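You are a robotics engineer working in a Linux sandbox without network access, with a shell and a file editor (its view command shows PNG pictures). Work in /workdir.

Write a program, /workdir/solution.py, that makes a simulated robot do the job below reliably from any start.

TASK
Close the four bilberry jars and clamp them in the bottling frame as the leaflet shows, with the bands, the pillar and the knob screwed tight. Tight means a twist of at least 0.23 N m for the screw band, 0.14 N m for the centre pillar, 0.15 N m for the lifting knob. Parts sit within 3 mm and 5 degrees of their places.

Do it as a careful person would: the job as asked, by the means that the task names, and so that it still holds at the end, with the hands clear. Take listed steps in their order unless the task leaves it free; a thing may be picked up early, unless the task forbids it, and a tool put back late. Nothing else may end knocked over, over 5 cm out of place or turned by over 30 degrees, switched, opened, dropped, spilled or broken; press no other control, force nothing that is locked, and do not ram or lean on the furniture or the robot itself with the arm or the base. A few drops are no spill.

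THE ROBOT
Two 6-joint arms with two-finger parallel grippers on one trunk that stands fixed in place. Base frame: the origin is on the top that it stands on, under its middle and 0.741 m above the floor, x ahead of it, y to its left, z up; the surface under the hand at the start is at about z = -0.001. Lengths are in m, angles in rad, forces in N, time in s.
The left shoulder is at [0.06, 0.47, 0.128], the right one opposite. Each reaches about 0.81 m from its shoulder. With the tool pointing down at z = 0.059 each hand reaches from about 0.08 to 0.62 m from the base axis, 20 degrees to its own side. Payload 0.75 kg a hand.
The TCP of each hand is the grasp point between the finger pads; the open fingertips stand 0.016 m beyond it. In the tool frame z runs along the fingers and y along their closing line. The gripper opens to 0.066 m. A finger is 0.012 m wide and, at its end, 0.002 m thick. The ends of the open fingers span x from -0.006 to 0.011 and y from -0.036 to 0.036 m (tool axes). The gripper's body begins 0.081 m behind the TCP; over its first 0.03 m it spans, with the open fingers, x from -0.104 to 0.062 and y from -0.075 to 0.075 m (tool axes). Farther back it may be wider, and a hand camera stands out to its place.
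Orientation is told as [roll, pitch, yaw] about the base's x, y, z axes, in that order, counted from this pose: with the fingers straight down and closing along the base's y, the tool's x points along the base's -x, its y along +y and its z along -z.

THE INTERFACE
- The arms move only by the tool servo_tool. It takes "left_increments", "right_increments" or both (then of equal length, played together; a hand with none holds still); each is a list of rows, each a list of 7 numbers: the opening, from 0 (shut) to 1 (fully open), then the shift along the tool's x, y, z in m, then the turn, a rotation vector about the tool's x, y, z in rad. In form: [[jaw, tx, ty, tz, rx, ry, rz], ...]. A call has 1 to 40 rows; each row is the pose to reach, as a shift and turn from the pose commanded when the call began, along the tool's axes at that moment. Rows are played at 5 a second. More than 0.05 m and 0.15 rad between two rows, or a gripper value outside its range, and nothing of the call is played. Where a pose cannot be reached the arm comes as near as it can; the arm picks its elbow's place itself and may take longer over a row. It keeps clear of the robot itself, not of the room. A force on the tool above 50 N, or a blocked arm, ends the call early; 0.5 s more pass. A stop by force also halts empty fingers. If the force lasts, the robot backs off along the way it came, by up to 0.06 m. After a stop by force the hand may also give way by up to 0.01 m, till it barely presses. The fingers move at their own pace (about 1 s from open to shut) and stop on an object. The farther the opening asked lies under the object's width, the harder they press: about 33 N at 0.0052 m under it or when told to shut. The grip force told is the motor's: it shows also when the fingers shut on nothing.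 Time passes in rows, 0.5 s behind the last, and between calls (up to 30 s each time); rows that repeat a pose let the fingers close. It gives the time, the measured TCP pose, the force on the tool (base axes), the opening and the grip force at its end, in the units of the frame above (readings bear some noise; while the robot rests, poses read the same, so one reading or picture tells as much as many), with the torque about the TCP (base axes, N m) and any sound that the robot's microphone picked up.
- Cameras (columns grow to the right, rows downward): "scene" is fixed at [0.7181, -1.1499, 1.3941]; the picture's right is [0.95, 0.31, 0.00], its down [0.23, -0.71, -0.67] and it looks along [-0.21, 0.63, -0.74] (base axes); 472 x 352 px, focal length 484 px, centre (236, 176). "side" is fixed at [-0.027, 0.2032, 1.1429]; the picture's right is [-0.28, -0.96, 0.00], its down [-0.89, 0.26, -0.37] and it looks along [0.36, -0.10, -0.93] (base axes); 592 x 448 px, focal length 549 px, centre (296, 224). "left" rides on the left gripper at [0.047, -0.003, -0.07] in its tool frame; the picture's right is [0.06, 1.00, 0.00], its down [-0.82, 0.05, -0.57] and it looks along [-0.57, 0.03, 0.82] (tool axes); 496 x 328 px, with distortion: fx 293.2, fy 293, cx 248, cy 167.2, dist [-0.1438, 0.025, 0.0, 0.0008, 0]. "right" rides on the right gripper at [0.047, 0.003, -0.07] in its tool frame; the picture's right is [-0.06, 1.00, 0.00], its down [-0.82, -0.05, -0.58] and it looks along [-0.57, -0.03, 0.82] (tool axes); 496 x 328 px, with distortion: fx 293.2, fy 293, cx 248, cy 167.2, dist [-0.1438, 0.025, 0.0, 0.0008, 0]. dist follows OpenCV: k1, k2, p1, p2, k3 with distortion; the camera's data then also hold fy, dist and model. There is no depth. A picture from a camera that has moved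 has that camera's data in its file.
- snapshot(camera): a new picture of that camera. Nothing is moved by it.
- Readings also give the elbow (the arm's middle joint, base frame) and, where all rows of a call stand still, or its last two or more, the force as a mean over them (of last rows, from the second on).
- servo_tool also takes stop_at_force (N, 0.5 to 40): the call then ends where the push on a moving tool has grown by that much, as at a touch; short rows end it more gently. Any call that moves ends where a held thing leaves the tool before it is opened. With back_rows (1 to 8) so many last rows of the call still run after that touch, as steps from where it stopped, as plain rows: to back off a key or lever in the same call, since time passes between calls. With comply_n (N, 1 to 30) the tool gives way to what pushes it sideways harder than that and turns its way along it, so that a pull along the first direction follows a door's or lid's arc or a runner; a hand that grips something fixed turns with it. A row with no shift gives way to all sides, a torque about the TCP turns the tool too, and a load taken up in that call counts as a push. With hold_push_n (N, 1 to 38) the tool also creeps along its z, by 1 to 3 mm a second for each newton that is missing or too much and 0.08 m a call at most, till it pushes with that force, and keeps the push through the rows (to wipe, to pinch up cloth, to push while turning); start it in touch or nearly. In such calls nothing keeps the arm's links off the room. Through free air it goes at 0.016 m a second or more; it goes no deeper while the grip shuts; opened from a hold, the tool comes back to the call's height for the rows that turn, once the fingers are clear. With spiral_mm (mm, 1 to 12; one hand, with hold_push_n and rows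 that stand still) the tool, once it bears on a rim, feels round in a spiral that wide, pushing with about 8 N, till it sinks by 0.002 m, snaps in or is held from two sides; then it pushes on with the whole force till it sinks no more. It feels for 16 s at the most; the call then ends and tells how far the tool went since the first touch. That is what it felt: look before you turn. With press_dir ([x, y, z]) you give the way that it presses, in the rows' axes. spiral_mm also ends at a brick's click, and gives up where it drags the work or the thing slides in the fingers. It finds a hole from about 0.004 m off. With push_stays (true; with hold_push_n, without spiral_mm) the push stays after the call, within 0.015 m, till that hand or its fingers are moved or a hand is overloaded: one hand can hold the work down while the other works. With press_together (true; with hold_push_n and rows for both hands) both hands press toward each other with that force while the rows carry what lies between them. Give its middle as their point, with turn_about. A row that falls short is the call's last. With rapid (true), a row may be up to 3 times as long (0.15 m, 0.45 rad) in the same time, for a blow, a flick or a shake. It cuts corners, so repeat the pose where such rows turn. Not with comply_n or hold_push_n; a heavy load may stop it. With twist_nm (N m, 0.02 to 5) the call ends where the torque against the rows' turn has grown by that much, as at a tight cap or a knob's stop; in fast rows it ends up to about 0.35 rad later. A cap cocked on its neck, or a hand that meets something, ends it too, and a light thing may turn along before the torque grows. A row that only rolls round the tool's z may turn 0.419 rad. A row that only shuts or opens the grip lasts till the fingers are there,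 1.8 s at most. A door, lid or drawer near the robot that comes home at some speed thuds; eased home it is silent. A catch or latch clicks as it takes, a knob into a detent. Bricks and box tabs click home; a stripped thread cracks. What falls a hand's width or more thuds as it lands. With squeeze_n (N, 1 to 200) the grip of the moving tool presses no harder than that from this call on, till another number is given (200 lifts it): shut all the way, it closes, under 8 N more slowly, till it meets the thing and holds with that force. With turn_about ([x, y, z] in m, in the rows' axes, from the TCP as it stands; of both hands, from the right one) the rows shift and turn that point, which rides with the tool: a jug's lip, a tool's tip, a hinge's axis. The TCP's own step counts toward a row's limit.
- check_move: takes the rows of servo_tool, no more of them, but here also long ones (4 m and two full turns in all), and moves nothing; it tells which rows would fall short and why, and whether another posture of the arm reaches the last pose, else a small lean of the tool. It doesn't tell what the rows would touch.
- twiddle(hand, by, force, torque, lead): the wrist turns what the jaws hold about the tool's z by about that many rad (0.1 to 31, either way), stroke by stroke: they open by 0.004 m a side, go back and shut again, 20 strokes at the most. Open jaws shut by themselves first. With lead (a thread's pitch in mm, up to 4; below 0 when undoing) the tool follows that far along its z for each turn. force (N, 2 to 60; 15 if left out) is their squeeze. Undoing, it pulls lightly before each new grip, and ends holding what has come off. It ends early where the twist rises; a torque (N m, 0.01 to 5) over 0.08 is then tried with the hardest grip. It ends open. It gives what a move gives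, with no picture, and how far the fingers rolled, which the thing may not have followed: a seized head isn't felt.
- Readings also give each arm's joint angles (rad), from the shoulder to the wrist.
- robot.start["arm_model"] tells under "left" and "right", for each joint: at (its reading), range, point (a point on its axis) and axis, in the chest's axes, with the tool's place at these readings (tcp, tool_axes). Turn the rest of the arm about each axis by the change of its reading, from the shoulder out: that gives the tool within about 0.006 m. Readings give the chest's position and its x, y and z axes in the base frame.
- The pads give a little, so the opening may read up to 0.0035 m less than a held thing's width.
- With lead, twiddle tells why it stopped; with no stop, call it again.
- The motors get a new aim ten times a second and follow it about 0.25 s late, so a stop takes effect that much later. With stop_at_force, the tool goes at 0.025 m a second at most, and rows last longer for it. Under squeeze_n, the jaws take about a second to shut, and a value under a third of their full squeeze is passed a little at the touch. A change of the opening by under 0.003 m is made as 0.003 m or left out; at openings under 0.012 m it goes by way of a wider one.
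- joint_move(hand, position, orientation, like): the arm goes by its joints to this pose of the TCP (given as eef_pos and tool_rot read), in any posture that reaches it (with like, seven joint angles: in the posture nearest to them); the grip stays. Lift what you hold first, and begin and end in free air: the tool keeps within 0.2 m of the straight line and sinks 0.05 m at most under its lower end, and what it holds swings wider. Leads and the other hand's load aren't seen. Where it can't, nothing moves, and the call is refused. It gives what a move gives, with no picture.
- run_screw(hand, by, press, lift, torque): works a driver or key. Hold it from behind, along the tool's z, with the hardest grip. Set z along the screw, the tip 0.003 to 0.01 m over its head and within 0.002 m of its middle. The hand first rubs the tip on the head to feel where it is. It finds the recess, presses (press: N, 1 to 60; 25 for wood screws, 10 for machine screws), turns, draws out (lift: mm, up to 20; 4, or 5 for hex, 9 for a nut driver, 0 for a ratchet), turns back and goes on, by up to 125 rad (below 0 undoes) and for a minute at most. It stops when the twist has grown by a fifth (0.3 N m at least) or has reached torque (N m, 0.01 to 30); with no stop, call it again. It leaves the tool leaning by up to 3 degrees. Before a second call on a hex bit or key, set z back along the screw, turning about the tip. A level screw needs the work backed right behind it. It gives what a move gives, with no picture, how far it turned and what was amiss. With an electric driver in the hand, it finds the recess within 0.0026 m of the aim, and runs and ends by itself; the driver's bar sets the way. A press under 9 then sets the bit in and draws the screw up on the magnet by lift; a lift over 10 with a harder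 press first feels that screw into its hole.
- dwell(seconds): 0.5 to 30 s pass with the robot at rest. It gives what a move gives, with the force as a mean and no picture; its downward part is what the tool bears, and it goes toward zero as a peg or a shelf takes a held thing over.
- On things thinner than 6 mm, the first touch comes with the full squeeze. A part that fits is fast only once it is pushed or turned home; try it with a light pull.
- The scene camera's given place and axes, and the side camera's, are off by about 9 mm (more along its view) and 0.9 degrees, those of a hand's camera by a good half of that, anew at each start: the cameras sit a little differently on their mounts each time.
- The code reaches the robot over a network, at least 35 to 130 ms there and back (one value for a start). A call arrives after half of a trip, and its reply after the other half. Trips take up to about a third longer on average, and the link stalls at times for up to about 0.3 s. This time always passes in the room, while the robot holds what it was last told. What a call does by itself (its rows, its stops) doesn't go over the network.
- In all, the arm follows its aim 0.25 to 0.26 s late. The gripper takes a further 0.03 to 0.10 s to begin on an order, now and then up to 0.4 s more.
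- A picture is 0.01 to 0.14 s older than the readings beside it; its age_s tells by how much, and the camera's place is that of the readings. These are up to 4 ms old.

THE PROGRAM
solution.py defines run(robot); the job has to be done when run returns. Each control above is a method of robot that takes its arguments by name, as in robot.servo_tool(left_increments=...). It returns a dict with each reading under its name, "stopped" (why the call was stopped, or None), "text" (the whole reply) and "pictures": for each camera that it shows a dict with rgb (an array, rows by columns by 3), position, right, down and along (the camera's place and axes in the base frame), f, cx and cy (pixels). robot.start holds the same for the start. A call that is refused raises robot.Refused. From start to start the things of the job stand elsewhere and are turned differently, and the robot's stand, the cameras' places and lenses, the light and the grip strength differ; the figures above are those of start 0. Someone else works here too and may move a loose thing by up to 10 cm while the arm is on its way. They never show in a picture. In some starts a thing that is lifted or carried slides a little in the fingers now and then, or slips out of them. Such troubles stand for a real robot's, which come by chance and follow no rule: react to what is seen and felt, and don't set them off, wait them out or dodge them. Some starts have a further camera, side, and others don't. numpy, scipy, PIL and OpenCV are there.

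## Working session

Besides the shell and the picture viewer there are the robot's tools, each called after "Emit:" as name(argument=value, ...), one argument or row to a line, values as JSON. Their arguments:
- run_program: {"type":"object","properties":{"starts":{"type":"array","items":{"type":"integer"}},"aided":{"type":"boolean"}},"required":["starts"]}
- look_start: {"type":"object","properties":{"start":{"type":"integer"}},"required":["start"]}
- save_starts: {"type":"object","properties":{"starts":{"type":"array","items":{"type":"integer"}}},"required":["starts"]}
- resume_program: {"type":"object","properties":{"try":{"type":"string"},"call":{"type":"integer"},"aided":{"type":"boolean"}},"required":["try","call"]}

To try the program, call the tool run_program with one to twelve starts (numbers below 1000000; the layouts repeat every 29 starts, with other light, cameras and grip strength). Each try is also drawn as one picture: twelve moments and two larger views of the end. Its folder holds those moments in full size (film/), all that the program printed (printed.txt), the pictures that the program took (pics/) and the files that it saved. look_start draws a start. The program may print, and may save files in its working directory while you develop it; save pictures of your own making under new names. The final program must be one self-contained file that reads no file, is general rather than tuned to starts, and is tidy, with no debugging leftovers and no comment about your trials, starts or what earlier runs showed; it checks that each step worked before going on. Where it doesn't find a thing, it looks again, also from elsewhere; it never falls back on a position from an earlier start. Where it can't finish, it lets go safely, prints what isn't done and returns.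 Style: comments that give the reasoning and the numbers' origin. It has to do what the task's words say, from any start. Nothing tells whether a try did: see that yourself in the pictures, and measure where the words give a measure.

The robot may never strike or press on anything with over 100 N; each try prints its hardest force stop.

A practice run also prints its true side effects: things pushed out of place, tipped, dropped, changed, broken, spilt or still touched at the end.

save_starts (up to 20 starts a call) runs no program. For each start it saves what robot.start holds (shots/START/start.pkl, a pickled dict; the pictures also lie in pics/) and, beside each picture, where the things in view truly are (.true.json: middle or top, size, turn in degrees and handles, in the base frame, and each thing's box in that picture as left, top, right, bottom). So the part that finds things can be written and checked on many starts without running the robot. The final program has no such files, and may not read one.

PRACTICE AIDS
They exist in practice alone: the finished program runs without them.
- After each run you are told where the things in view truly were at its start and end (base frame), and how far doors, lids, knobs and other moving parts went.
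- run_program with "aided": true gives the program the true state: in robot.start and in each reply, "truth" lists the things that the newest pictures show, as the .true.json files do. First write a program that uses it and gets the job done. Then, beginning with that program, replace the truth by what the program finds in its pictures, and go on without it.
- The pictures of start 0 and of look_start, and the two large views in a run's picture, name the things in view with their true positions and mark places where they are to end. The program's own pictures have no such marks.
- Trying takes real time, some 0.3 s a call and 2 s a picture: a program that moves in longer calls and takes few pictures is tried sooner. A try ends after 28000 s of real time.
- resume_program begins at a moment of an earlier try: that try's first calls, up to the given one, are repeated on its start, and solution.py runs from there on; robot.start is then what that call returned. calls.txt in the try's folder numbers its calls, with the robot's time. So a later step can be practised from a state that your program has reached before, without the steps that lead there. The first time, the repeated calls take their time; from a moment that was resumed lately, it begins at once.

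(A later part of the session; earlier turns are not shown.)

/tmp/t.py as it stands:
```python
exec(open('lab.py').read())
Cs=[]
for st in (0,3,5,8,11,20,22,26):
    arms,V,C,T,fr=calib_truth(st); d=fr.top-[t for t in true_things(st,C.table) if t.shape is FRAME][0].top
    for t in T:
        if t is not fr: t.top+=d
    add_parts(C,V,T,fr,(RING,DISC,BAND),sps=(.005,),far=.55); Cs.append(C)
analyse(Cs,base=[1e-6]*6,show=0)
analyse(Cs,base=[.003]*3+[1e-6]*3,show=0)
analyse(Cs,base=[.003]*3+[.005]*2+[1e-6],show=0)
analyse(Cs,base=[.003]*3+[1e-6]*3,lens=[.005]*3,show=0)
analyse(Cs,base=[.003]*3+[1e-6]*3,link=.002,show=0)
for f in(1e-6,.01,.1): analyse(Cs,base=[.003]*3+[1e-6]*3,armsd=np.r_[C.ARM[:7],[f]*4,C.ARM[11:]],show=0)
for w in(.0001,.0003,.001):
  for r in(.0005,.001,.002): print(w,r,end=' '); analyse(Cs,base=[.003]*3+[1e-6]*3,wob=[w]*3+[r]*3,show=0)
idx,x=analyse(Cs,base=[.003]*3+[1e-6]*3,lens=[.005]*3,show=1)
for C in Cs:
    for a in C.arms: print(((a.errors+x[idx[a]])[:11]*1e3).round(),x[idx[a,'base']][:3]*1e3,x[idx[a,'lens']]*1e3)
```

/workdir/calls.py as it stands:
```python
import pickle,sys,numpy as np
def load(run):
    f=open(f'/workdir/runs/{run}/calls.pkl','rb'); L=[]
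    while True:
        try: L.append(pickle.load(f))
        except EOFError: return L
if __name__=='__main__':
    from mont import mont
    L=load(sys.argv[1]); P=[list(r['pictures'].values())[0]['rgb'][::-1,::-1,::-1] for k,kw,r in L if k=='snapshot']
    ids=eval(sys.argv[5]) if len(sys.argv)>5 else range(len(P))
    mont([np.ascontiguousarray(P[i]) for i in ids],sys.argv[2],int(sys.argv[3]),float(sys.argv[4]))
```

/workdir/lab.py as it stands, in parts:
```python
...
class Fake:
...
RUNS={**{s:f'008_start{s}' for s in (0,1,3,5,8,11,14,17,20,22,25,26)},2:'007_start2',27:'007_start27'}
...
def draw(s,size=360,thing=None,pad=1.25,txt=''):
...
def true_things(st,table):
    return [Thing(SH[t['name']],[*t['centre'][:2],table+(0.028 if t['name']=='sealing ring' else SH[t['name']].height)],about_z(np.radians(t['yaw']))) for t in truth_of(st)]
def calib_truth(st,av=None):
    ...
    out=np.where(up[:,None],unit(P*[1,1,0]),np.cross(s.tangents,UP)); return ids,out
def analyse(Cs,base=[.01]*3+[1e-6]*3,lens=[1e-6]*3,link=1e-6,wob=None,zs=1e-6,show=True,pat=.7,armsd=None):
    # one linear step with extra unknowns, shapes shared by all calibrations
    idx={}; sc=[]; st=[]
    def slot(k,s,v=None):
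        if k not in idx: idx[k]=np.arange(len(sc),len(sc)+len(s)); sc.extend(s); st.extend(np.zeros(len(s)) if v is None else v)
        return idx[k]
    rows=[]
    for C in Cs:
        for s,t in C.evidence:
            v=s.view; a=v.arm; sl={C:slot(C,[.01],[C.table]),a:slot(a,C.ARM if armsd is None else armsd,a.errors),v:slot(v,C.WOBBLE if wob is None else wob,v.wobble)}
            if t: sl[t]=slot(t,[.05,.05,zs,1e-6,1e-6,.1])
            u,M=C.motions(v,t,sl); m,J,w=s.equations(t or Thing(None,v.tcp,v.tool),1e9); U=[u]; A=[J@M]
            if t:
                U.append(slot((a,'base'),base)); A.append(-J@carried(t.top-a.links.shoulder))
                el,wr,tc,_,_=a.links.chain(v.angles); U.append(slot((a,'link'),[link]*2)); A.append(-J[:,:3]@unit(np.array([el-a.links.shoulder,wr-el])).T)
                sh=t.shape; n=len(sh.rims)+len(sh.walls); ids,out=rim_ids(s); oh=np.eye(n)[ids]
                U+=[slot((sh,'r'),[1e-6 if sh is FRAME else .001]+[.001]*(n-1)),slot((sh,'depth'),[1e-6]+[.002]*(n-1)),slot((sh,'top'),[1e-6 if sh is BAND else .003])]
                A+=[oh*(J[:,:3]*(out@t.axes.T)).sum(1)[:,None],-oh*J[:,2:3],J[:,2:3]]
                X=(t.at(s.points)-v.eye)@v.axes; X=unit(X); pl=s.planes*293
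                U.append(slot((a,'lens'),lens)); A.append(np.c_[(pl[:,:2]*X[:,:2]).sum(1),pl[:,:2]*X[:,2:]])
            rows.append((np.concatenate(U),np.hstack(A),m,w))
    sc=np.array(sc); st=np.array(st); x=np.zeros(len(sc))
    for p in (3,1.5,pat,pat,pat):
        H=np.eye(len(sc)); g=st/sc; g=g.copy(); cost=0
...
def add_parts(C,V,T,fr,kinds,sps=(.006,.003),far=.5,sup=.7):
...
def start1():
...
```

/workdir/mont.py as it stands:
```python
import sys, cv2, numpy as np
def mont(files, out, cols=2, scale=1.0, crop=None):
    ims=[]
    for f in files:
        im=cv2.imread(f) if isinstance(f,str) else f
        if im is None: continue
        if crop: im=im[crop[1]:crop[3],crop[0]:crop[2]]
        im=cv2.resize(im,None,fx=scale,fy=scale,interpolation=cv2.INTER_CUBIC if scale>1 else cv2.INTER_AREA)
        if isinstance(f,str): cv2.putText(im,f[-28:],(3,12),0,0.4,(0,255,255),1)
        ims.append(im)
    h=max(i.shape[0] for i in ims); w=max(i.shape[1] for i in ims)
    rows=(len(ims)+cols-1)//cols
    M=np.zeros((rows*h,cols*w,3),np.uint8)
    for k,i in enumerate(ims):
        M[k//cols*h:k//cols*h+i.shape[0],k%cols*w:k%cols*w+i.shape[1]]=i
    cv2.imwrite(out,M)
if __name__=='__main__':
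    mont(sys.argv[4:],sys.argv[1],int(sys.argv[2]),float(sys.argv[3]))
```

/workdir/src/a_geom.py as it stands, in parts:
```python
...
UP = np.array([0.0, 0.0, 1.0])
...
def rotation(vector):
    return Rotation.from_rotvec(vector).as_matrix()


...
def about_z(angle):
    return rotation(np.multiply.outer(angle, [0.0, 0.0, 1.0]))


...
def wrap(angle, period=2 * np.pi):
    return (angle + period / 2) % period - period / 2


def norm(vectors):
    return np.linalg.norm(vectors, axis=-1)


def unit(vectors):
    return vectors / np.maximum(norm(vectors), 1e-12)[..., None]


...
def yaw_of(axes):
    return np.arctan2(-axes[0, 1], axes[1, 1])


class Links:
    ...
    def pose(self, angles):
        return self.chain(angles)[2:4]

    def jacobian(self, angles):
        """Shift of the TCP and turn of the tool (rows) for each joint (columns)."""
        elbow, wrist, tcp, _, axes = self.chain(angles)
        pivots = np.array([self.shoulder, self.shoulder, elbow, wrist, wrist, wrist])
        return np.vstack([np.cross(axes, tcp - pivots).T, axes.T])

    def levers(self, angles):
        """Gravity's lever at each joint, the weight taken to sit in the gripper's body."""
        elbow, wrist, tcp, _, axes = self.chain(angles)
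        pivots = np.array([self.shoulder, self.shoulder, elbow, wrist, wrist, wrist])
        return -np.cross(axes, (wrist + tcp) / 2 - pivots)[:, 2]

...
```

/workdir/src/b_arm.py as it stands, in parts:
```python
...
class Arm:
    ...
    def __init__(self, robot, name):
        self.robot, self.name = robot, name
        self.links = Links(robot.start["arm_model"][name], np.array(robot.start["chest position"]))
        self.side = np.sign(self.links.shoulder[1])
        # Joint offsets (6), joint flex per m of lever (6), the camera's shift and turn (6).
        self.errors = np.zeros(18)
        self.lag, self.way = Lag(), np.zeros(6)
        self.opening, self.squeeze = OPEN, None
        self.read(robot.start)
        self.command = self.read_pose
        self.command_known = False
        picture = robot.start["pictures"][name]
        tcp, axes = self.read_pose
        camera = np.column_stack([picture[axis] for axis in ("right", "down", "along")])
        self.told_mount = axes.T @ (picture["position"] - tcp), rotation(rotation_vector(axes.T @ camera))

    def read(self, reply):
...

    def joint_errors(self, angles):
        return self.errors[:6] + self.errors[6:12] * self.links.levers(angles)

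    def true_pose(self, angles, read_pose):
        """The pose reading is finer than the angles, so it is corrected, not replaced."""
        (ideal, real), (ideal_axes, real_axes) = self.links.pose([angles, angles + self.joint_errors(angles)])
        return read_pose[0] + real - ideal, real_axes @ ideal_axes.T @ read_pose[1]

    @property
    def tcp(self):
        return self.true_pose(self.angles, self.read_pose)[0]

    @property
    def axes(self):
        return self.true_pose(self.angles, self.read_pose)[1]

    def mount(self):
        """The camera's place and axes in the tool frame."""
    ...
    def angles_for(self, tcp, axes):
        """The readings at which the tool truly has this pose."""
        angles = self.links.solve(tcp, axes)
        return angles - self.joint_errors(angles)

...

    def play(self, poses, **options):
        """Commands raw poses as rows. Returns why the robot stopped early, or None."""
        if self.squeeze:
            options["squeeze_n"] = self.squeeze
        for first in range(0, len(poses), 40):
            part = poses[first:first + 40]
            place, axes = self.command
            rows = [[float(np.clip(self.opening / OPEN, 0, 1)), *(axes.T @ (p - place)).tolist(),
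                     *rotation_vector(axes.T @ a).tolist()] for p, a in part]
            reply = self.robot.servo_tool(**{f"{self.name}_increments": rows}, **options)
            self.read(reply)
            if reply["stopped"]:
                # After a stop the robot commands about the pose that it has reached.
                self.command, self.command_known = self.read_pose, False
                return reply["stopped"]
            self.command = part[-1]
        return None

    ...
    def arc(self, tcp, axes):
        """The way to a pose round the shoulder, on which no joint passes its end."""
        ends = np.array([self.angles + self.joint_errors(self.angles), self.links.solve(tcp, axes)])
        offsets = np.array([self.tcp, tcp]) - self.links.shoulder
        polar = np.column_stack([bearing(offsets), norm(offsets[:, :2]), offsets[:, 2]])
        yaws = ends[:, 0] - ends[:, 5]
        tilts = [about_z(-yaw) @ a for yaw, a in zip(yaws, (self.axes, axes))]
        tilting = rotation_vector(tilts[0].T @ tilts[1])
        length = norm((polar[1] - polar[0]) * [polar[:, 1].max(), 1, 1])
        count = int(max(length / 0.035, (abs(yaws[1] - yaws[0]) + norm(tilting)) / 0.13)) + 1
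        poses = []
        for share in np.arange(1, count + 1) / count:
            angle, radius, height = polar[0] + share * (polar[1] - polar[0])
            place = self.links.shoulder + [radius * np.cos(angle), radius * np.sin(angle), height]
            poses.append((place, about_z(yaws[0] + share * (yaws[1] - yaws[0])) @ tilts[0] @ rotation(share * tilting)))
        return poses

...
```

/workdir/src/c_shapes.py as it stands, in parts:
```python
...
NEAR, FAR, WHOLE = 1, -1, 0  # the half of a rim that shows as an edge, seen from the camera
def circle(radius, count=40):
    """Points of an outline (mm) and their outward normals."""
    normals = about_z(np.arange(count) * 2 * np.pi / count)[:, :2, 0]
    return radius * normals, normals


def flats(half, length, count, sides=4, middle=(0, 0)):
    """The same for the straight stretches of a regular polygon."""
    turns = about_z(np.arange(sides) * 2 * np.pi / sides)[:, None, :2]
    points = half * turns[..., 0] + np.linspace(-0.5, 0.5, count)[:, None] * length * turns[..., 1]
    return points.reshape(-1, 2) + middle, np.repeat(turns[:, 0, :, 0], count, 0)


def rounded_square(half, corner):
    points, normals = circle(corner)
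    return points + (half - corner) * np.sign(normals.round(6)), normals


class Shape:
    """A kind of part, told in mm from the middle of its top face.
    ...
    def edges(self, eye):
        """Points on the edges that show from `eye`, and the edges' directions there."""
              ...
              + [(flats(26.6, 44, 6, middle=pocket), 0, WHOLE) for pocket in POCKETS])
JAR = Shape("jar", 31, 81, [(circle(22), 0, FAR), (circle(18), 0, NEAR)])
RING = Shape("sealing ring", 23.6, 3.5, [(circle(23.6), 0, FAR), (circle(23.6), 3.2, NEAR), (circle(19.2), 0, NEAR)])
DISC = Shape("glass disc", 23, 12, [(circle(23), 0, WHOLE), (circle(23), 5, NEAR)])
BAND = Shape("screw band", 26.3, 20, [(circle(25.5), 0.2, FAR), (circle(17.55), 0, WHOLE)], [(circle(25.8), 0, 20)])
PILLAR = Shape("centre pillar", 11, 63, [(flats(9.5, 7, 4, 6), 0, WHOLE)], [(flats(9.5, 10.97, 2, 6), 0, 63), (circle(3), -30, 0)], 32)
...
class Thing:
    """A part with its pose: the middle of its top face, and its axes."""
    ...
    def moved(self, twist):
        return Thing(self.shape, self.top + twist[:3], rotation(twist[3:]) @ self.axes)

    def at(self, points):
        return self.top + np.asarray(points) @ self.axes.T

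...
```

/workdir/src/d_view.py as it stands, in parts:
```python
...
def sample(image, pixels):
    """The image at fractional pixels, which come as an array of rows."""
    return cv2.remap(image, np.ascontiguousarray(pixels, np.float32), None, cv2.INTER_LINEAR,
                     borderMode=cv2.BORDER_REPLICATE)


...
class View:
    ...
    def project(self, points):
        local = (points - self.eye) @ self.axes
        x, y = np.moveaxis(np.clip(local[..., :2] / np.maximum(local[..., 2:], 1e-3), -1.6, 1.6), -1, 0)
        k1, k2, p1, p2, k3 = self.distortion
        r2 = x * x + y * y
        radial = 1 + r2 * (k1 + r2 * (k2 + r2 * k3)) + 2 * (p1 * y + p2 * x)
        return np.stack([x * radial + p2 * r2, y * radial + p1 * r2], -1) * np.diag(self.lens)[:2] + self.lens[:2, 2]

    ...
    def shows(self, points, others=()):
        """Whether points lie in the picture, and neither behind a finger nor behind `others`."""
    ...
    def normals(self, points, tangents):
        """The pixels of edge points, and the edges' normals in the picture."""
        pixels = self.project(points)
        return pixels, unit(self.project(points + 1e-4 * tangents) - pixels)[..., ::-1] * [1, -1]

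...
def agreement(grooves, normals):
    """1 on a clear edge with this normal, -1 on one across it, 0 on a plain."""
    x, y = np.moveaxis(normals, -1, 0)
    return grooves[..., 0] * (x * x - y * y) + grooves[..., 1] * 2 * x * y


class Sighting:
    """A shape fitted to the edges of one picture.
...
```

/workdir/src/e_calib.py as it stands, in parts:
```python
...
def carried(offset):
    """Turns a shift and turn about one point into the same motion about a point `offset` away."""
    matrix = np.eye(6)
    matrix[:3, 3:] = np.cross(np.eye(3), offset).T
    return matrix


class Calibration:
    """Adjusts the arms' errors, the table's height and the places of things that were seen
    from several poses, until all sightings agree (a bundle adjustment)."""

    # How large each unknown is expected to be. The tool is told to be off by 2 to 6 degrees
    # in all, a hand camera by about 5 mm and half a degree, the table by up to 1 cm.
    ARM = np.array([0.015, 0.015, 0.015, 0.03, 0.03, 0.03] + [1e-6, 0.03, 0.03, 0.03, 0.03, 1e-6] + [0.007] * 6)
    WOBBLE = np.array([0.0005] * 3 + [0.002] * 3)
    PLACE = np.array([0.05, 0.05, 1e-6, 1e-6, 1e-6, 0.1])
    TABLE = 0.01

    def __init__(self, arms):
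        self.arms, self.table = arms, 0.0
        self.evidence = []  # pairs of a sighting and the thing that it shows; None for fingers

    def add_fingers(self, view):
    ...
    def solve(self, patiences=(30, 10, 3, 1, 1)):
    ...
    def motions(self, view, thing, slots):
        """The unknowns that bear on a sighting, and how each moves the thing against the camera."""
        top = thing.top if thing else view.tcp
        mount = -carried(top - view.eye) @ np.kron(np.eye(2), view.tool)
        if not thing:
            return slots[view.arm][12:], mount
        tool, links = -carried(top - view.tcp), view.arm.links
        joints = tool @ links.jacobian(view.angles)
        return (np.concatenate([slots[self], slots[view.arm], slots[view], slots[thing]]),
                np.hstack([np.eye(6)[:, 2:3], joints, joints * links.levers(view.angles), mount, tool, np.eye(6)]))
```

```bash
cd /workdir && python3 - <<'E'
s=open('lab.py').read()
s=s.replace("pat=.7,armsd=None):","pat=.7,armsd=None,grip=[1e-6]*6,dh=1e-6,common=[1e-6]*6):")
s=s.replace("                sh=t.shape; n=len","""                U.append(slot((a,'grip'),grip)); A.append(-J@carried(t.top-v.tcp)@np.kron(np.eye(2),v.tool))
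                U.append(slot((C.arms[0],'common'),common)); A.append(-J@carried(t.top))
                U.append(slot((a,'gain'),[dh]*6)); A.append(-J@carried(t.top-v.tcp)@a.links.jacobian(v.angles)*(v.angles-[-a.side,.3,1.3,0,1.6,0]))
                sh=t.shape; n=len""")
open('lab.py','w').write(s)
s=open('/tmp/t.py').read(); s=s[:s.index('analyse')]+'''
arms,V,C,T,fr=start1(); add_parts(C,V,T,fr,(RING,DISC,BAND),far=.4); Cs.append(C)
z=1e-6; W=[.0002]*3+[.001]*3; A=np.r_[C.ARM[:7],[.01]*4,C.ARM[11:]]
def go(**k):
    print(k,end=' '); return analyse(Cs,**{**dict(base=[z]*6,wob=W,armsd=A,show=0),**k})
go(); go(base=[z]*3+[.005]*2+[z]); go(base=[.003]*3+[.005]*2+[z]); go(common=[z]*3+[.005]*2+[z]); go(grip=[.001]*3+[.005]*3); go(dh=.005)
idx,x=go(base=[.003]*3+[.01]*2+[z],grip=[.001]*3+[.005]*3,dh=.005)
for C in Cs:
    for a in C.arms: print(((a.errors+x[idx[a]])[:6]*1e3).round(),(x[idx[a,'base']][:5]*1e3).round(1),(x[idx[a,'grip']]*1e3).round(1),(x[idx[a,'gain']]*1e3).round())
'''
open('/tmp/t.py','w').write(s)
E
python3 /tmp/t.py
```

```text
{} cost 10235  evid 15888 wob [0.16 0.1  0.15 0.93 0.71 0.69]
{'base': [1e-06, 1e-06, 1e-06, 0.005, 0.005, 1e-06]} cost 9826  evid 15557 wob [0.16 0.08 0.12 0.67 0.57 0.56]
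{'base': [0.003, 0.003, 0.003, 0.005, 0.005, 1e-06]} cost 9740  evid 15508 wob [0.15 0.08 0.12 0.64 0.5  0.54]
{'common': [1e-06, 1e-06, 1e-06, 0.005, 0.005, 1e-06]} cost 9877  evid 15588 wob [0.16 0.08 0.12 0.73 0.6  0.58]
{'grip': [0.001, 0.001, 0.001, 0.005, 0.005, 0.005]} cost 10229  evid 15899 wob [0.16 0.1  0.15 0.93 0.71 0.69]
{'dh': 0.005} cost 10135  evid 15984 wob [0.15 0.09 0.15 0.89 0.64 0.57]
{'base': [0.003, 0.003, 0.003, 0.01, 0.01, 1e-06], 'grip': [0.001, 0.001, 0.001, 0.005, 0.005, 0.005], 'dh': 0.005} cost 9664  evid 15679 wob [0.15 0.08 0.12 0.6  0.48 0.47]
[  4.  -6.   3. -11.   7. -22.] [-0.7  1.9 -0.   3.1  9.5] [ 0.1  0.1 -0.1 -0.7  1.  -0.7] [-2. -0.  0.  1.  1.  0.]
[-18.  -2.   3.  55.  12.  29.] [ 0.6 -1.8  0.3  1.   2.1] [-0.1  0.  -0.   0.8  3.6  0.8] [ 0. -0. -2. -1.  4. -0.]
[ -7.  -6.  -3.   0. -40. -26.] [-0.9 -0.  -0.5  1.8  5.3] [-0.1  0.   0.1  1.4 -2.1 -0.7] [ 0.  1.  1.  1. -2. -1.]
[-12.  -5.   3.  11.   5.  12.] [ 0.8 -0.   0.6 -2.9  1.5] [ 0.  -0.1  0.1 -0.7 -0.8  0.4] [-0. -1. -4.  0.  0.  0.]
[ 23.  -1.  -9. -82. -21. -31.] [ 1.1  2.9 -0.2 -3.9  7.3] [-0.  -0.  -0.   1.1  0.3 -0.6] [-1. -3. -1.  1.  1.  1.]
[  1.  -6.   0.  -2. -34. -18.] [-1.1 -2.9  0.8 -4.3  1.3] [ 0.   0.1  0.  -0.4  0.8 -0.6] [ 1.  1. -1.  1. -2.  0.]
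[-5. -2.  3.  4.  9.  1.] [-0.7  1.1  1.  -1.6  4.2] [ 0.2  0.1 -0.  -2.9 -1.   0. ] [-1. -0. -1.  2. -0.  1.]
[-8.  3.  5. 21. 25. 47.] [ 0.7 -1.1  0.1 -0.9 -2.2] [-0.1 -0.   0.1 -1.1  1.1  1.8] [-0. -2. -1.  1.  2.  1.]
[ 14.  -5.   1. -29.  21.  27.] [1.2 0.3 1.8 2.6 8.8] [ 0.  -0.1 -0.1  1.2 -0.2  0.8] [-5.  0.  2.  1. -3. -0.]
[ 20.  -5.   0. -45. -18.   5.] [-1.3 -0.2 -1.1 -6.2  3. ] [-0.1  0.1  0.1 -0.1 -0.2  0.1] [1. 1. 1. 0. 1. 0.]
[-27. -12.  -9.  49. -41. -28.] [-2.6  1.  -0.4  8.  15.9] [ 0.  -0.   0.  -0.8 -3.3 -1. ] [-2. -0. -3.  1.  0.  0.]
[-29.  -6.   0.  66.  29.  14.] [ 2.5 -1.   0.8  7.  12.4] [-0.  -0.   0.   0.7 -0.4  0.9] [ 0. -2. -2.  1. -4. -0.]
[-35.  -9. -11.  90. -23.  41.] [-2.7 -1.3 -0.2  9.1 11.5] [ 0.  -0.1  0.1  0.2  0.5  1.1] [-0.  3.  1.  1.  1.  0.]
[-34. -11.   6.  84.  29.   8.] [2.7 1.2 0.5 3.5 1.5] [ 0.1  0.1 -0.3 -0.5 -0.2  0.1] [ 1.  1. -2. -2. -1.  0.]
[ 16.  -1.  -2. -36.  -9. -47.] [1.3 0.1 0.9 0.5 3.1] [-0.2  0.   0.  -0.7 -1.5 -1.3] [-1. -0.  0.  1. -0. -0.]
[ 13.  -6.  -5. -25. -45.   4.] [-1.3 -0.1 -0.9 -4.2  7.4] [-0.1  0.   0.1  2.7 -0.8 -0.1] [ 1.  0. -1.  1.  0. -0.]
[ 7.  9. -0. -2. 45. 13.] [ 0.6 -0.5 -0.4 -1.1 -7.6] [0.1 0.  0.  0.5 2.1 1.5] [ 1. -1. -1. -0. -2.  0.]
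[  7.  -0. -12. -13.  38. -38.] [ -0.6   0.5   0.8 -11.3   1.2] [-0.1  0.  -0.  -1.9 -1.6  3.2] [-1.  2.  3.  3.  1. -1.]
```

```bash
cd /workdir && python3 - <<'E'
s=open('src/b_arm.py').read()
a=s.index("    def joint_errors"); b=s.index("    @property\n    def tcp")
s=s[:a]+'''    def true_pose(self, angles, read_pose):
        """The pose reading is finer than the angles, so it is corrected, not replaced."""
        (ideal, real), (ideal_axes, real_axes) = self.links.pose([angles, angles + self.errors[:6]])
        shoulder, tilt = self.links.shoulder, rotation(self.errors[9:12])
        return (shoulder + self.errors[6:9] + tilt @ (read_pose[0] + real - ideal - shoulder),
                tilt @ real_axes @ ideal_axes.T @ read_pose[1])

'''+s[b:]
a=s.index("        angles = self.links.solve(tcp, axes)\n        return angles -"); b=s.index("    def play")
s=s[:a]+'''        shoulder, tilt = self.links.shoulder, rotation(self.errors[9:12])
        return self.links.solve(shoulder + (tcp - shoulder - self.errors[6:9]) @ tilt, tilt.T @ axes) - self.errors[:6]

    def reaches(self, tcp, axes):
        """Whether poses lie inside the joints' ranges, with elbow and wrist not quite straight."""
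        angles = self.angles_for(tcp, axes)
        inside = ((angles > self.links.low + 0.05) & (angles < self.links.high - 0.05)).all(-1)
        return inside & (angles[..., 2] + min(self.errors[2], 0) > 0.15) & (angles[..., 4] > 0.3)

'''+s[b:]
s=s.replace("[self.angles + self.joint_errors(self.angles), self.links.solve(tcp, axes)]","[self.angles, self.angles_for(tcp, axes)]")
s=s.replace("# Joint offsets (6), joint flex per m of lever (6), the camera's shift and turn (6).","# The joints' offsets (6), the foot's shift and turn (6), the camera's shift and turn (6).")
open('src/b_arm.py','w').write(s)
s=open('src/e_calib.py').read()
s=s.replace("[0.015, 0.015, 0.015, 0.03, 0.03, 0.03] + [1e-6, 0.03, 0.03, 0.03, 0.03, 1e-6] + [0.007] * 6","[0.02, 0.01, 0.01, 0.05, 0.035, 0.035] + [0.004] * 3 + [0.008] * 3 + [0.007] * 6")
s=s.replace("[0.0005] * 3 + [0.002] * 3","[0.0003] * 3 + [0.001] * 3")
s=s.replace('''        tool, links = -carried(top - view.tcp), view.arm.links
        joints = tool @ links.jacobian(view.angles)
''','''        tool, foot = -carried(top - view.tcp), -carried(top - view.arm.links.shoulder)
        joints = tool @ view.arm.links.jacobian(view.angles)
''').replace("joints, joints * links.levers(view.angles), mount","joints, foot, mount")
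open('src/e_calib.py','w').write(s)
s=open('lab.py').read().replace("base=[.01]*3+[1e-6]*3","base=[1e-6]*6")
open('lab.py','w').write(s)
E
cat > /tmp/t.py <<'E'
exec(open('lab.py').read())
D={}
for st in RUNS:
    arms,V,C,T,fr=calib_truth(st); d=fr.top-[t for t in true_things(st,C.table) if t.shape is FRAME][0].top
    for t in T:
        if t is not fr: t.top+=d
    add_parts(C,V,T,fr,(RING,DISC,BAND),sps=(.005,),far=.55)
    ring=lambda r,z=0:np.c_[circle(r,12)[0],np.full(12,z)]*MM
    P={'frame':(FRAME,ring(25)),'ring':(RING,ring(21.5)),'wood':(RING,ring(8)),'disc':(DISC,ring(12)),'band':(BAND,ring(21.5)),'jar':(JAR,ring(6,-8)),'jarb':(JAR,ring(6,-45)),'plate':(PLATE,ring(40,-19)),'table':(DISC,ring(36,-12))}
    for a in arms:
        S={}
        for v in V:
            if v.arm is not a: continue
            for k,(sh,p) in P.items():
                for t in T:
                    if t.shape is sh and norm(t.top-v.eye)<.6 and v.shows(t.at(p),[o for o in T if o.shape is JAR and o is not t]).all():
                        c=np.median(sample(v.image,v.project(t.at(p))[None])[0],0); q=t.at(ring(sh.radius/MM+14)); q[:,2]=C.table
                        tb=np.median(sample(v.image,v.project(q)[None])[0],0); S.setdefault(k,[]).append(np.r_[np.log(c+8),np.log(tb+8)])
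        for k in S: S[k]=np.array(S[k])
        w=np.median(S['frame'][:,:3]-S['frame'][:,1:2],0); tb=np.median(np.vstack([S[k][:,3:]-S[k][:,4:5] for k in('disc','jar') if k in S]),0)
        print(st,a.name[0],'white',w[[0,2]],'table',tb[[0,2]],(tb-w)[[0,2]],end='   | ' if a.side>0 else '\n')
        for k in S:
            c=S[k][:,:3]; D.setdefault(k,[]).append(np.c_[(c-c[:,1:2])[:,[0,2]],(c-c[:,1:2]-w)[:,[0,2]],(c-c[:,1:2]-tb)[:,[0,2]],(c-S[k][:,3:])[:,:2]])
print('raw rg bg | white rg bg | table rg bg | R,G over surround')
for k in D:
    A=np.vstack(D[k]); print(k,len(A)); print(np.percentile(A,[2,50,98],axis=0))
E
python3 /tmp/t.py
```

```text
0 l white [-0.    0.04] table [-0.35  0.02] [-0.35 -0.02]   | 0 r white [-0.02 -0.04] table [-0.44 -0.01] [-0.42  0.03]
1 l white [0. 0.] table [-0.47  0.05] [-0.47  0.05]   | 1 r white [ 0.07 -0.09] table [-0.52  0.01] [-0.59  0.1 ]
3 l white [0.07 0.11] table [-0.32  0.16] [-0.39  0.06]   | 3 r white [ 0.02 -0.01] table [-0.37  0.1 ] [-0.39  0.11]
5 l white [0.02 0.14] table [-0.37  0.16] [-0.39  0.02]   | 5 r white [0.02 0.04] table [-0.44  0.15] [-0.46  0.11]
8 l white [ 0.06 -0.03] table [-0.24  0.12] [-0.3   0.15]   | 8 r white [ 0.08 -0.08] table [-0.26  0.11] [-0.34  0.19]
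11 l white [ 0.01 -0.06] table [-0.3   0.06] [-0.31  0.11]   | 11 r white [ 0.16 -0.02] table [-0.23  0.16] [-0.39  0.18]
14 l white [-0.01  0.06] table [-0.45  0.04] [-0.44 -0.02]   | 14 r white [0.12 0.02] table [-0.33  0.02] [-0.45  0.  ]
17 l white [0.06 0.05] table [-0.32  0.13] [-0.38  0.08]   | 17 r white [ 0.14 -0.12] table [-0.39  0.02] [-0.53  0.14]
20 l white [0.06 0.02] table [-0.56  0.15] [-0.62  0.13]   | 20 r white [ 0.04 -0.03] table [-0.5   0.15] [-0.53  0.17]
22 l white [0.05 0.07] table [-0.29  0.21] [-0.35  0.14]   | 22 r white [0.11 0.02] table [-0.32  0.22] [-0.43  0.2 ]
25 l white [-0.01  0.03] table [-0.45  0.24] [-0.45  0.21]   | 25 r white [ 0.05 -0.09] table [-0.45  0.17] [-0.5   0.26]
26 l white [ 0.03 -0.  ] table [-0.43  0.01] [-0.46  0.01]   | 26 r white [ 0.02 -0.02] table [-0.48 -0.01] [-0.5   0.01]
2 l white [0.06 0.04] table [-0.33  0.03] [-0.39 -0.01]   | 2 r white [0.06 0.01] table [-0.33  0.06] [-0.39  0.05]
27 l white [-0.    0.07] table [-0.23  0.22] [-0.23  0.14]   | 27 r white [-0.    0.04] table [-0.28  0.22] [-0.27  0.18]
raw rg bg | white rg bg | table rg bg | R,G over surround
plate 41
[[-0.01 -0.14 -0.02 -0.11  0.28 -0.29  0.74  0.31]
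 [ 0.05  0.    0.01 -0.04  0.39 -0.13  0.9   0.46]
 [ 0.11  0.09  0.07 -0.    0.62  0.01  1.1   0.59]]
jar 270
[[ 0.02  0.03  0.    0.04  0.35 -0.08 -0.23 -1.11]
 [ 0.33  0.25  0.31  0.23  0.7   0.14  0.08 -0.61]
 [ 0.61  0.52  0.56  0.47  0.99  0.47  0.74  0.47]]
jarb 298
[[-0.07 -0.05 -0.07 -0.    0.25 -0.17 -0.18 -1.09]
 [ 0.06  0.1   0.02  0.06  0.44 -0.01  0.33 -0.06]
 [ 0.56  0.45  0.53  0.44  0.9   0.36  0.71  0.31]]
frame 108
[[-0.02 -0.12 -0.02 -0.03  0.25 -0.25  0.31  0.06]
 [ 0.05  0.01  0.    0.    0.42 -0.1   0.74  0.34]
 [ 0.16  0.12  0.04  0.02  0.61  0.03  1.14  0.69]]
disc 275
[[-0.22 -0.11 -0.23 -0.07  0.1  -0.23  0.24  0.04]
 [-0.12 -0.   -0.17  0.01  0.26 -0.12  0.49  0.21]
 [-0.01  0.11 -0.09  0.05  0.42  0.01  0.78  0.45]]
table 221
[[-0.54 -0.02 -0.6  -0.03 -0.08 -0.02 -0.01 -0.01]
 [-0.39  0.11 -0.44  0.11 -0.   -0.   -0.   -0.  ]
 [-0.22  0.23 -0.25  0.26  0.07  0.02  0.02  0.01]]
wood 371
[[ 0.09 -0.34  0.04 -0.27  0.36 -0.45  0.07  0.06]
 [ 0.17 -0.17  0.13 -0.17  0.55 -0.28  0.28  0.25]
 [ 0.28 -0.02  0.19 -0.07  0.74 -0.12  0.65  0.47]]
band 123
[[ 0.   -1.5  -0.08 -1.47  0.28 -1.61  0.49 -0.08]
 [ 0.23 -0.7   0.17 -0.71  0.58 -0.82  0.7   0.14]
 [ 0.43 -0.01  0.32  0.01  0.82 -0.15  1.05  0.52]]
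ring 301
[[ 0.29 -0.53  0.21 -0.5   0.63 -0.7   0.07 -0.1 ]
 [ 0.47 -0.2   0.43 -0.2   0.84 -0.31  0.41  0.05]
 [ 0.79 -0.03  0.72 -0.02  1.19 -0.13  0.72  0.23]]
```

```bash
cd /workdir && cat >> lab.py <<'E'
def hough(pairs,rs,ds,outline=lambda r:circle(r,48),minang=0):
    # pairs: (view,thing). mean edge agreement for each (depth, radius), near and far halves
    H=np.zeros((2,len(ds),len(rs))); N=H.copy()
    O=np.array([outline(r)[0] for r in rs]); n=outline(1)[1]; tg=np.cross(UP,np.pad(n,[(0,0),(0,1)]))
    P=np.concatenate([np.broadcast_to(O,(len(ds),)+O.shape),np.broadcast_to(-ds[:,None,None,None],(len(ds),)+O.shape[:2]+(1,))],-1).reshape(-1,len(n),3)*MM
    for v,t in pairs:
        if not hasattr(v,'sharp'):
            sl=[cv2.Sobel(v.image,cv2.CV_32F,*o,scale=1/8) for o in((1,0),(0,1))]; sq=(sl[0]+1j*sl[1])**2; m=abs(sq).sum(2); z=sq.sum(2)/(cv2.dilate(m,np.ones((3,3)))+(2.5*v.grain)**2); v.sharp=np.dstack([z.real,z.imag]).astype('f4')
        e=(v.eye-t.top)@t.axes; W=t.at(P); px,nn=v.normals(W,tg@t.axes.T); ag=agreement(sample(v.sharp,px),nn); ok=v.shows(W); f=(unit(e[:2]-P[...,:2])*n).sum(-1)
        for k,sg in enumerate((1,-1)):
            m=ok&(f*sg>.1); H[k]+=(ag*m).sum(1).reshape(H.shape[1:]); N[k]+=m.sum(1).reshape(H.shape[1:])
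    return H/np.maximum(N,1)
def heat(H,rs,ds,k=8,txt=''):
    im=cv2.applyColorMap(np.clip(H/max(H.max(),.3)*255,0,255).astype('u1'),cv2.COLORMAP_TURBO); sx=k*(rs[1]-rs[0])*2; sy=k*(ds[1]-ds[0]); im=cv2.resize(im,None,fx=sx,fy=sy,interpolation=cv2.INTER_CUBIC)
    pk=(H==ndimage.maximum_filter(H,5))&(H>.55*H.max()); out=sorted([(round(float(H[i,j]),2),float(round(rs[j],2)),float(round(ds[i],2))) for i,j in zip(*np.nonzero(pk))])[::-1][:8]; print(txt,out)
    for j,r in enumerate(rs):
        if abs(r%5)<1e-6: cv2.putText(im,'|%d'%r,(int((j+.5)*sx)-2,10),0,.35,(255,255,255),1)
    for i,d in enumerate(ds):
        if abs(d%10)<1e-6: cv2.putText(im,'-%d'%d,(0,int((i+.5)*sy)+4),0,.35,(255,255,255),1)
    return im
E
cat > /tmp/t.py <<'E'
exec(open('lab.py').read())
pairs=[]
for st in RUNS:
    if st==1: arms,V,C,T,fr=start1(); T=T[:-2]
    else: arms,V,C,T,fr=calib_truth(st)
    T0=true_things(st,C.table); d=fr.top-[t for t in T0 if t.shape is FRAME][0].top
    for t,u in zip(T,T0):
        if t is not fr: t.top=u.top+d
    add_parts(C,V,T,fr,(RING,DISC,BAND),sps=(.005,),far=.55)
    k=[i for i,t in enumerate(T) if sum(e[1] is t for e in C.evidence)>2]; A=np.array([T0[i].top[0]+1j*T0[i].top[1] for i in k]); B=np.array([T[i].top[0]+1j*T[i].top[1] for i in k]); c=np.polyfit(A,B,1)
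    for u in T0:
        if u.shape is JAR:
            z=np.polyval(c,u.top[0]+1j*u.top[1]); t=Thing(JAR,[z.real,z.imag,C.table+.081],about_z(np.angle(c[0]))@u.axes)
            pairs+=[(v,t) for v in V if norm(v.eye-t.top)<.33 and v.shows(t.top[None])[0]]
print(len(pairs))
rs=np.arange(10,32,.25); ds=np.arange(-6,86,.5); H=hough(pairs,rs,ds); G=hough(pairs,rs,ds,lambda r:flats(r,28,6))
ims=[heat(h,rs,ds,txt=n) for h,n in zip([*H,*G],['near','far','sqnear','sqfar'])]
mont(ims,'tmp/a.png',4)
pickle.dump([(v,t.top,t.axes) for v,t in pairs],open('tmp/jarpairs.pkl','wb'))
E
python3 /tmp/t.py
```

```text
96
near [(0.52, 24.5, 16.0), (0.5, 17.0, -1.0), (0.34, 28.0, 76.0), (0.34, 27.25, 82.5), (0.33, 17.5, 10.5), (0.33, 16.5, 7.5), (0.33, 16.0, 28.5), (0.31, 17.0, 22.5)]
far [(0.5, 21.75, 2.5), (0.5, 17.0, 1.0), (0.41, 17.25, 12.0), (0.41, 15.5, -5.0), (0.34, 24.5, 21.5)]
sqnear [(0.42, 22.5, 75.5), (0.39, 26.75, 77.0), (0.37, 23.5, 17.5), (0.37, 22.25, 20.0), (0.36, 21.5, 85.5), (0.3, 27.25, 64.5), (0.28, 26.0, 34.5), (0.26, 28.25, 18.5)]
sqfar [(0.3, 22.75, 9.5), (0.3, 22.25, 4.5), (0.28, 25.75, 26.0), (0.27, 17.75, 3.0), (0.27, 16.75, 1.5), (0.25, 17.25, -3.0), (0.22, 18.5, 14.5)]
```

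View /workdir/tmp/a.png

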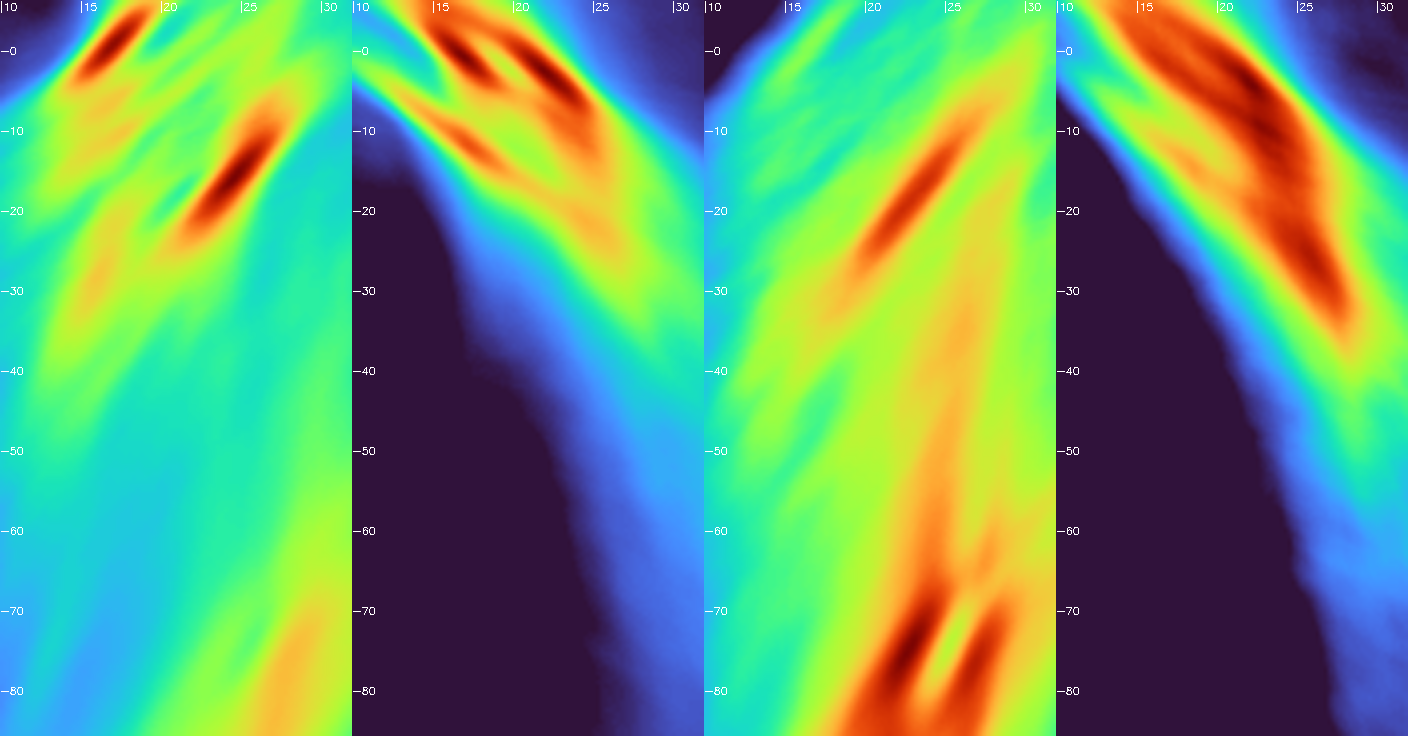

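```bash
cd /workdir && python3 - <<'E'
import re
s=open('src/c_shapes.py').read()
s=re.sub(r'JAR = .*','''JAR = Shape("jar", 31, 81,
            [(circle(16.6), 0, WHOLE), (circle(21.2), 1.3, FAR), (circle(16.8), 11, FAR), (circle(24.5), 16, NEAR),
             (flats(26, 34, 9), 80, NEAR), (flats(22.5, 28, 8), 75.5, NEAR), (flats(25.8, 34, 6), 26, FAR)],
            [(rounded_square(26, 7), 26, 78)])''',s)
open('src/c_shapes.py','w').write(s)
E
cat > /tmp/t.py <<'E'
exec(open('lab.py').read())
pairs=[(v,Thing(JAR,p,a)) for v,p,a in pickle.load(open('tmp/jarpairs.pkl','rb'))]
S=[Sighting(v,t,[.001,.001,.0005,0,0,0]) for v,t in pairs]
P2=[(s.view,s.thing) for s in S]
for half in(22.5,26):
    o=[]
    for c in range(3,22):
        sh=Shape('',0,0,[(circle(1),0,5e-9)],[(rounded_square(half,c),30,72)]); r=[]
        for v,t in P2:
            p,tg=sh.edges((v.eye-t.top)@t.axes)
            if len(p): W=t.at(p); px,n=v.normals(W,tg); r+=list(agreement(sample(v.sharp,px[None]),n)[0][v.shows(W)])
        o.append(np.mean(r))
    print(half,np.array(o))
rs=np.arange(10,32,.25); ds=np.arange(-6,86,.5); H=hough(P2,rs,ds); G=hough(P2,rs,ds,lambda r:flats(r,28,6))
[heat(h,rs,ds,txt=n) for h,n in zip([*H,*G],['near','far','sqnear','sqfar'])]
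rng=np.random.default_rng(1)
S=[Sighting(v,t.moved(np.r_[rng.normal(size=2)*.004,0,0,0,rng.uniform(-.78,.78)]),[.004,.004,.001,0,0,.6]) for v,t in pairs]
E=np.array([np.r_[(s.thing.top-t.top)*1e3,np.degrees(wrap(yaw_of(s.thing.axes)-yaw_of(t.axes),np.pi/2)),s.support,s.seen] for s,(v,t) in zip(S,pairs)])
print(np.percentile(abs(E),[10,50,75,90,97],axis=0))
k=np.argsort([norm(v.eye-t.top) for v,t in pairs])[:5].tolist()+np.argsort(-abs(E[:,3]))[:5].tolist()
mont([draw(S[i],330,txt='%.1f'%E[i,3]) for i in k],'tmp/a.png',5)
E
python3 /tmp/t.py
```

```text
22.5 [0.34 0.35 0.38 0.4  0.4  0.38 0.35 0.31 0.27 0.24 0.22 0.21 0.21 0.21 0.22 0.22 0.22 0.22 0.22]
26 [0.15 0.16 0.17 0.19 0.23 0.29 0.36 0.42 0.46 0.46 0.44 0.4  0.37 0.35 0.35 0.36 0.37 0.37 0.35]
near [(0.76, 16.75, -0.5), (0.73, 24.5, 15.5)]
far [(0.73, 16.75, 0.5), (0.71, 22.5, 3.5), (0.48, 16.5, 11.0)]
sqnear [(0.47, 22.5, 75.5), (0.44, 26.0, 78.5), (0.43, 23.75, 16.0), (0.33, 27.25, 67.0), (0.3, 30.75, 72.0), (0.28, 25.5, 33.5), (0.28, 25.25, 36.5), (0.27, 27.0, 52.0)]
sqfar [(0.37, 22.5, 4.5), (0.35, 23.5, 10.0), (0.34, 25.75, 25.5), (0.33, 16.25, 0.0), (0.22, 16.25, 11.5), (0.21, 20.0, 16.5), (0.21, 18.75, 15.0), (0.21, 17.5, 13.5)]
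[[ 0.1   0.15  0.06  0.54  0.66  0.6 ]
 [ 0.64  0.82  0.34  3.89  0.74  1.  ]
 [ 1.06  1.48  0.63  7.29  0.8   1.  ]
 [ 1.27  1.83  0.82 13.67  0.83  1.  ]
 [ 1.44  2.36  1.13 22.72  0.87  1.  ]]
```

View /workdir/tmp/a.png

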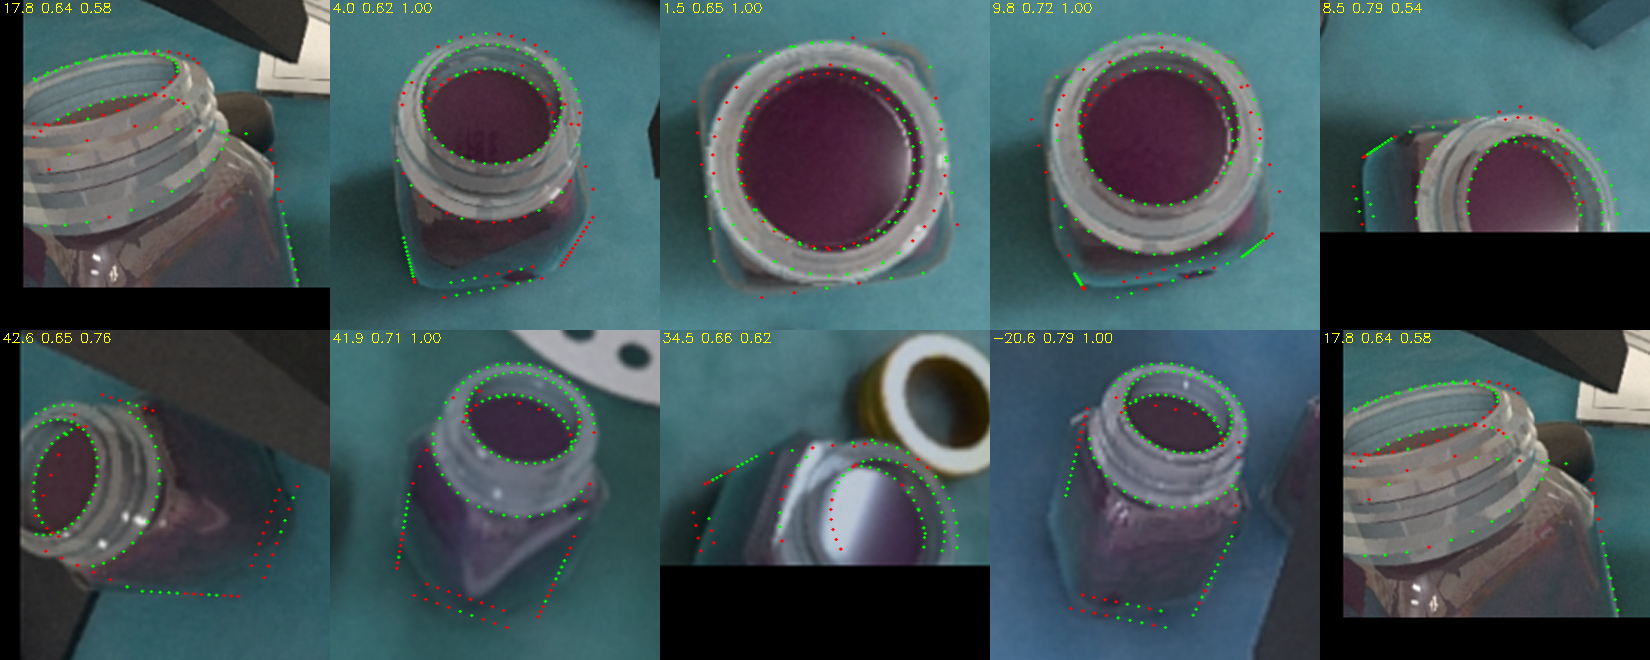

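```bash
cd /workdir && python3 - <<'E'
import re
s=open('src/c_shapes.py').read()
a=s.index('JAR = '); b=s.index('RING = ')
s=s[:a]+'''JAR = Shape("jar", 31, 81,
            [(circle(16.7), 0, WHOLE), (circle(21.7), 2.3, FAR), (circle(16.5), 11, FAR), (circle(24.5), 15.7, NEAR),
             (flats(26, 26, 8), 78.5, NEAR), (flats(22.5, 30, 8), 75.5, NEAR), (flats(25.8, 28, 6), 25.5, FAR)],
            [(rounded_square(26, 11.5), 28, 76), (rounded_square(22.5, 6.5), 28, 76)])
'''+s[b:]
open('src/c_shapes.py','w').write(s)
E
cat > /tmp/t.py <<'E'
exec(open('lab.py').read())
pairs=[(v,Thing(JAR,p,a)) for v,p,a in pickle.load(open('tmp/jarpairs.pkl','rb'))]
for mode in(0,1):
    if mode:
        for v,t in pairs: v.grooves=v.sharp
    rng=np.random.default_rng(1)
    S=[Sighting(v,t.moved(np.r_[rng.normal(size=2)*.004,0,0,0,rng.uniform(-.78,.78)]),[.004,.004,.001,0,0,.6]) for v,t in pairs]
    err=lambda S:np.array([np.r_[(s.thing.top-t.top)*1e3,np.degrees(wrap(yaw_of(s.thing.axes)-yaw_of(t.axes),np.pi/2)),s.support,s.seen] for s,(v,t) in zip(S,pairs)])
    print(np.percentile(abs(err(S)),[10,50,90,97],axis=0))
    Y=np.radians(np.arange(-45,45,1.)); sc=[]
    for s,(v,t) in zip(S,pairs):
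        r=[]
        for y in Y:
            u=Thing(JAR,s.thing.top,about_z(y)@t.axes); p,tg=JAR.edges((v.eye-u.top)@u.axes); k=(p[:,2]<-.02)&v.shows(u.at(p))
            px,n=v.normals(u.at(p),tg@u.axes.T); r.append(agreement(sample(v.grooves,px[None]),n)[0][k].sum()/max(k.sum(),30))
        sc.append(r)
    sc=np.array(sc); e=sc.argmax(1)-45; print('single',np.percentile(abs(e),[50,75,90,97]))
    G={}
    for (v,t),r in zip(pairs,sc): G.setdefault(tuple(t.top),[]).append(r)
    print('multi',[(len(g),int(np.sum(g,0).argmax()-45)) for g in G.values()])
    S=[Sighting(v,Thing(JAR,s.thing.top,about_z(np.radians(y))@t.axes),[.001,.001,.001,0,0,.05]) for s,(v,t),y in zip(S,pairs,e)]; E=err(S); print(np.percentile(abs(E),[10,50,75,90,97],axis=0))
k=np.argsort([norm(v.eye-t.top) for v,t in pairs])[:5].tolist()+np.argsort(-abs(E[:,3]))[:5].tolist()
mont([draw(S[i],330,txt='%.1f'%E[i,3]) for i in k],'tmp/a.png',5)
E
python3 /tmp/t.py
```

```text
[[ 0.15  0.12  0.06  0.18  0.7   0.58]
 [ 0.61  0.8   0.22  1.    0.78  1.  ]
 [ 1.23  1.81  0.69 11.47  0.87  1.  ]
 [ 1.43  2.28  1.08 19.11  0.9   1.  ]]
single [ 2.    4.    7.   12.15]
multi [(2, -2), (1, -10), (4, 1), (8, 0), (1, 7), (7, 1), (3, 0), (1, -7), (2, 1), (2, -2), (2, -2), (1, 1), (2, 1), (3, -1), (2, 4), (2, -1), (2, -1), (2, 5), (1, -4), (3, 0), (3, -1), (2, 1), (3, -1), (2, 1), (2, 1), (2, 3), (2, 1), (4, -2), (3, 4), (2, 4), (3, -1), (1, -10), (2, 1), (2, -4), (2, 0), (3, 3), (2, 0), (2, 6), (1, -2), (1, 0), (1, -2)]
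[[ 0.16  0.16  0.05  0.2   0.71  0.58]
 [ 0.61  0.82  0.36  1.02  0.79  1.  ]
 [ 1.05  1.39  0.64  1.99  0.83  1.  ]
 [ 1.28  1.83  1.03  5.54  0.87  1.  ]
 [ 1.45  2.3   1.37 11.33  0.9   1.  ]]
[[ 0.13  0.12  0.04  0.22  0.67  0.57]
 [ 0.61  0.8   0.19  0.95  0.75  1.  ]
 [ 1.22  1.82  0.62  9.3   0.84  1.  ]
 [ 1.42  2.25  1.12 18.63  0.87  1.  ]]
single [1. 2. 4. 9.]
multi [(2, -2), (1, -9), (4, 1), (8, 1), (1, 0), (7, -1), (3, 0), (1, -9), (2, 0), (2, -2), (2, 0), (1, 0), (2, 1), (3, 1), (2, 0), (2, 0), (2, -1), (2, -1), (1, 0), (3, 0), (3, -1), (2, -2), (3, -1), (2, 2), (2, 1), (2, 2), (2, 1), (4, -2), (3, 3), (2, 4), (3, 1), (1, -1), (2, 1), (2, -1), (2, 0), (3, 2), (2, 0), (2, 4), (1, -4), (1, 0), (1, 0)]
[[0.15 0.13 0.04 0.17 0.69 0.58]
 [0.62 0.83 0.31 0.88 0.76 1.  ]
 [1.06 1.41 0.6  1.55 0.8  1.  ]
 [1.26 1.83 0.96 3.55 0.85 1.  ]
 [1.42 2.26 1.4  9.52 0.88 1.  ]]
```

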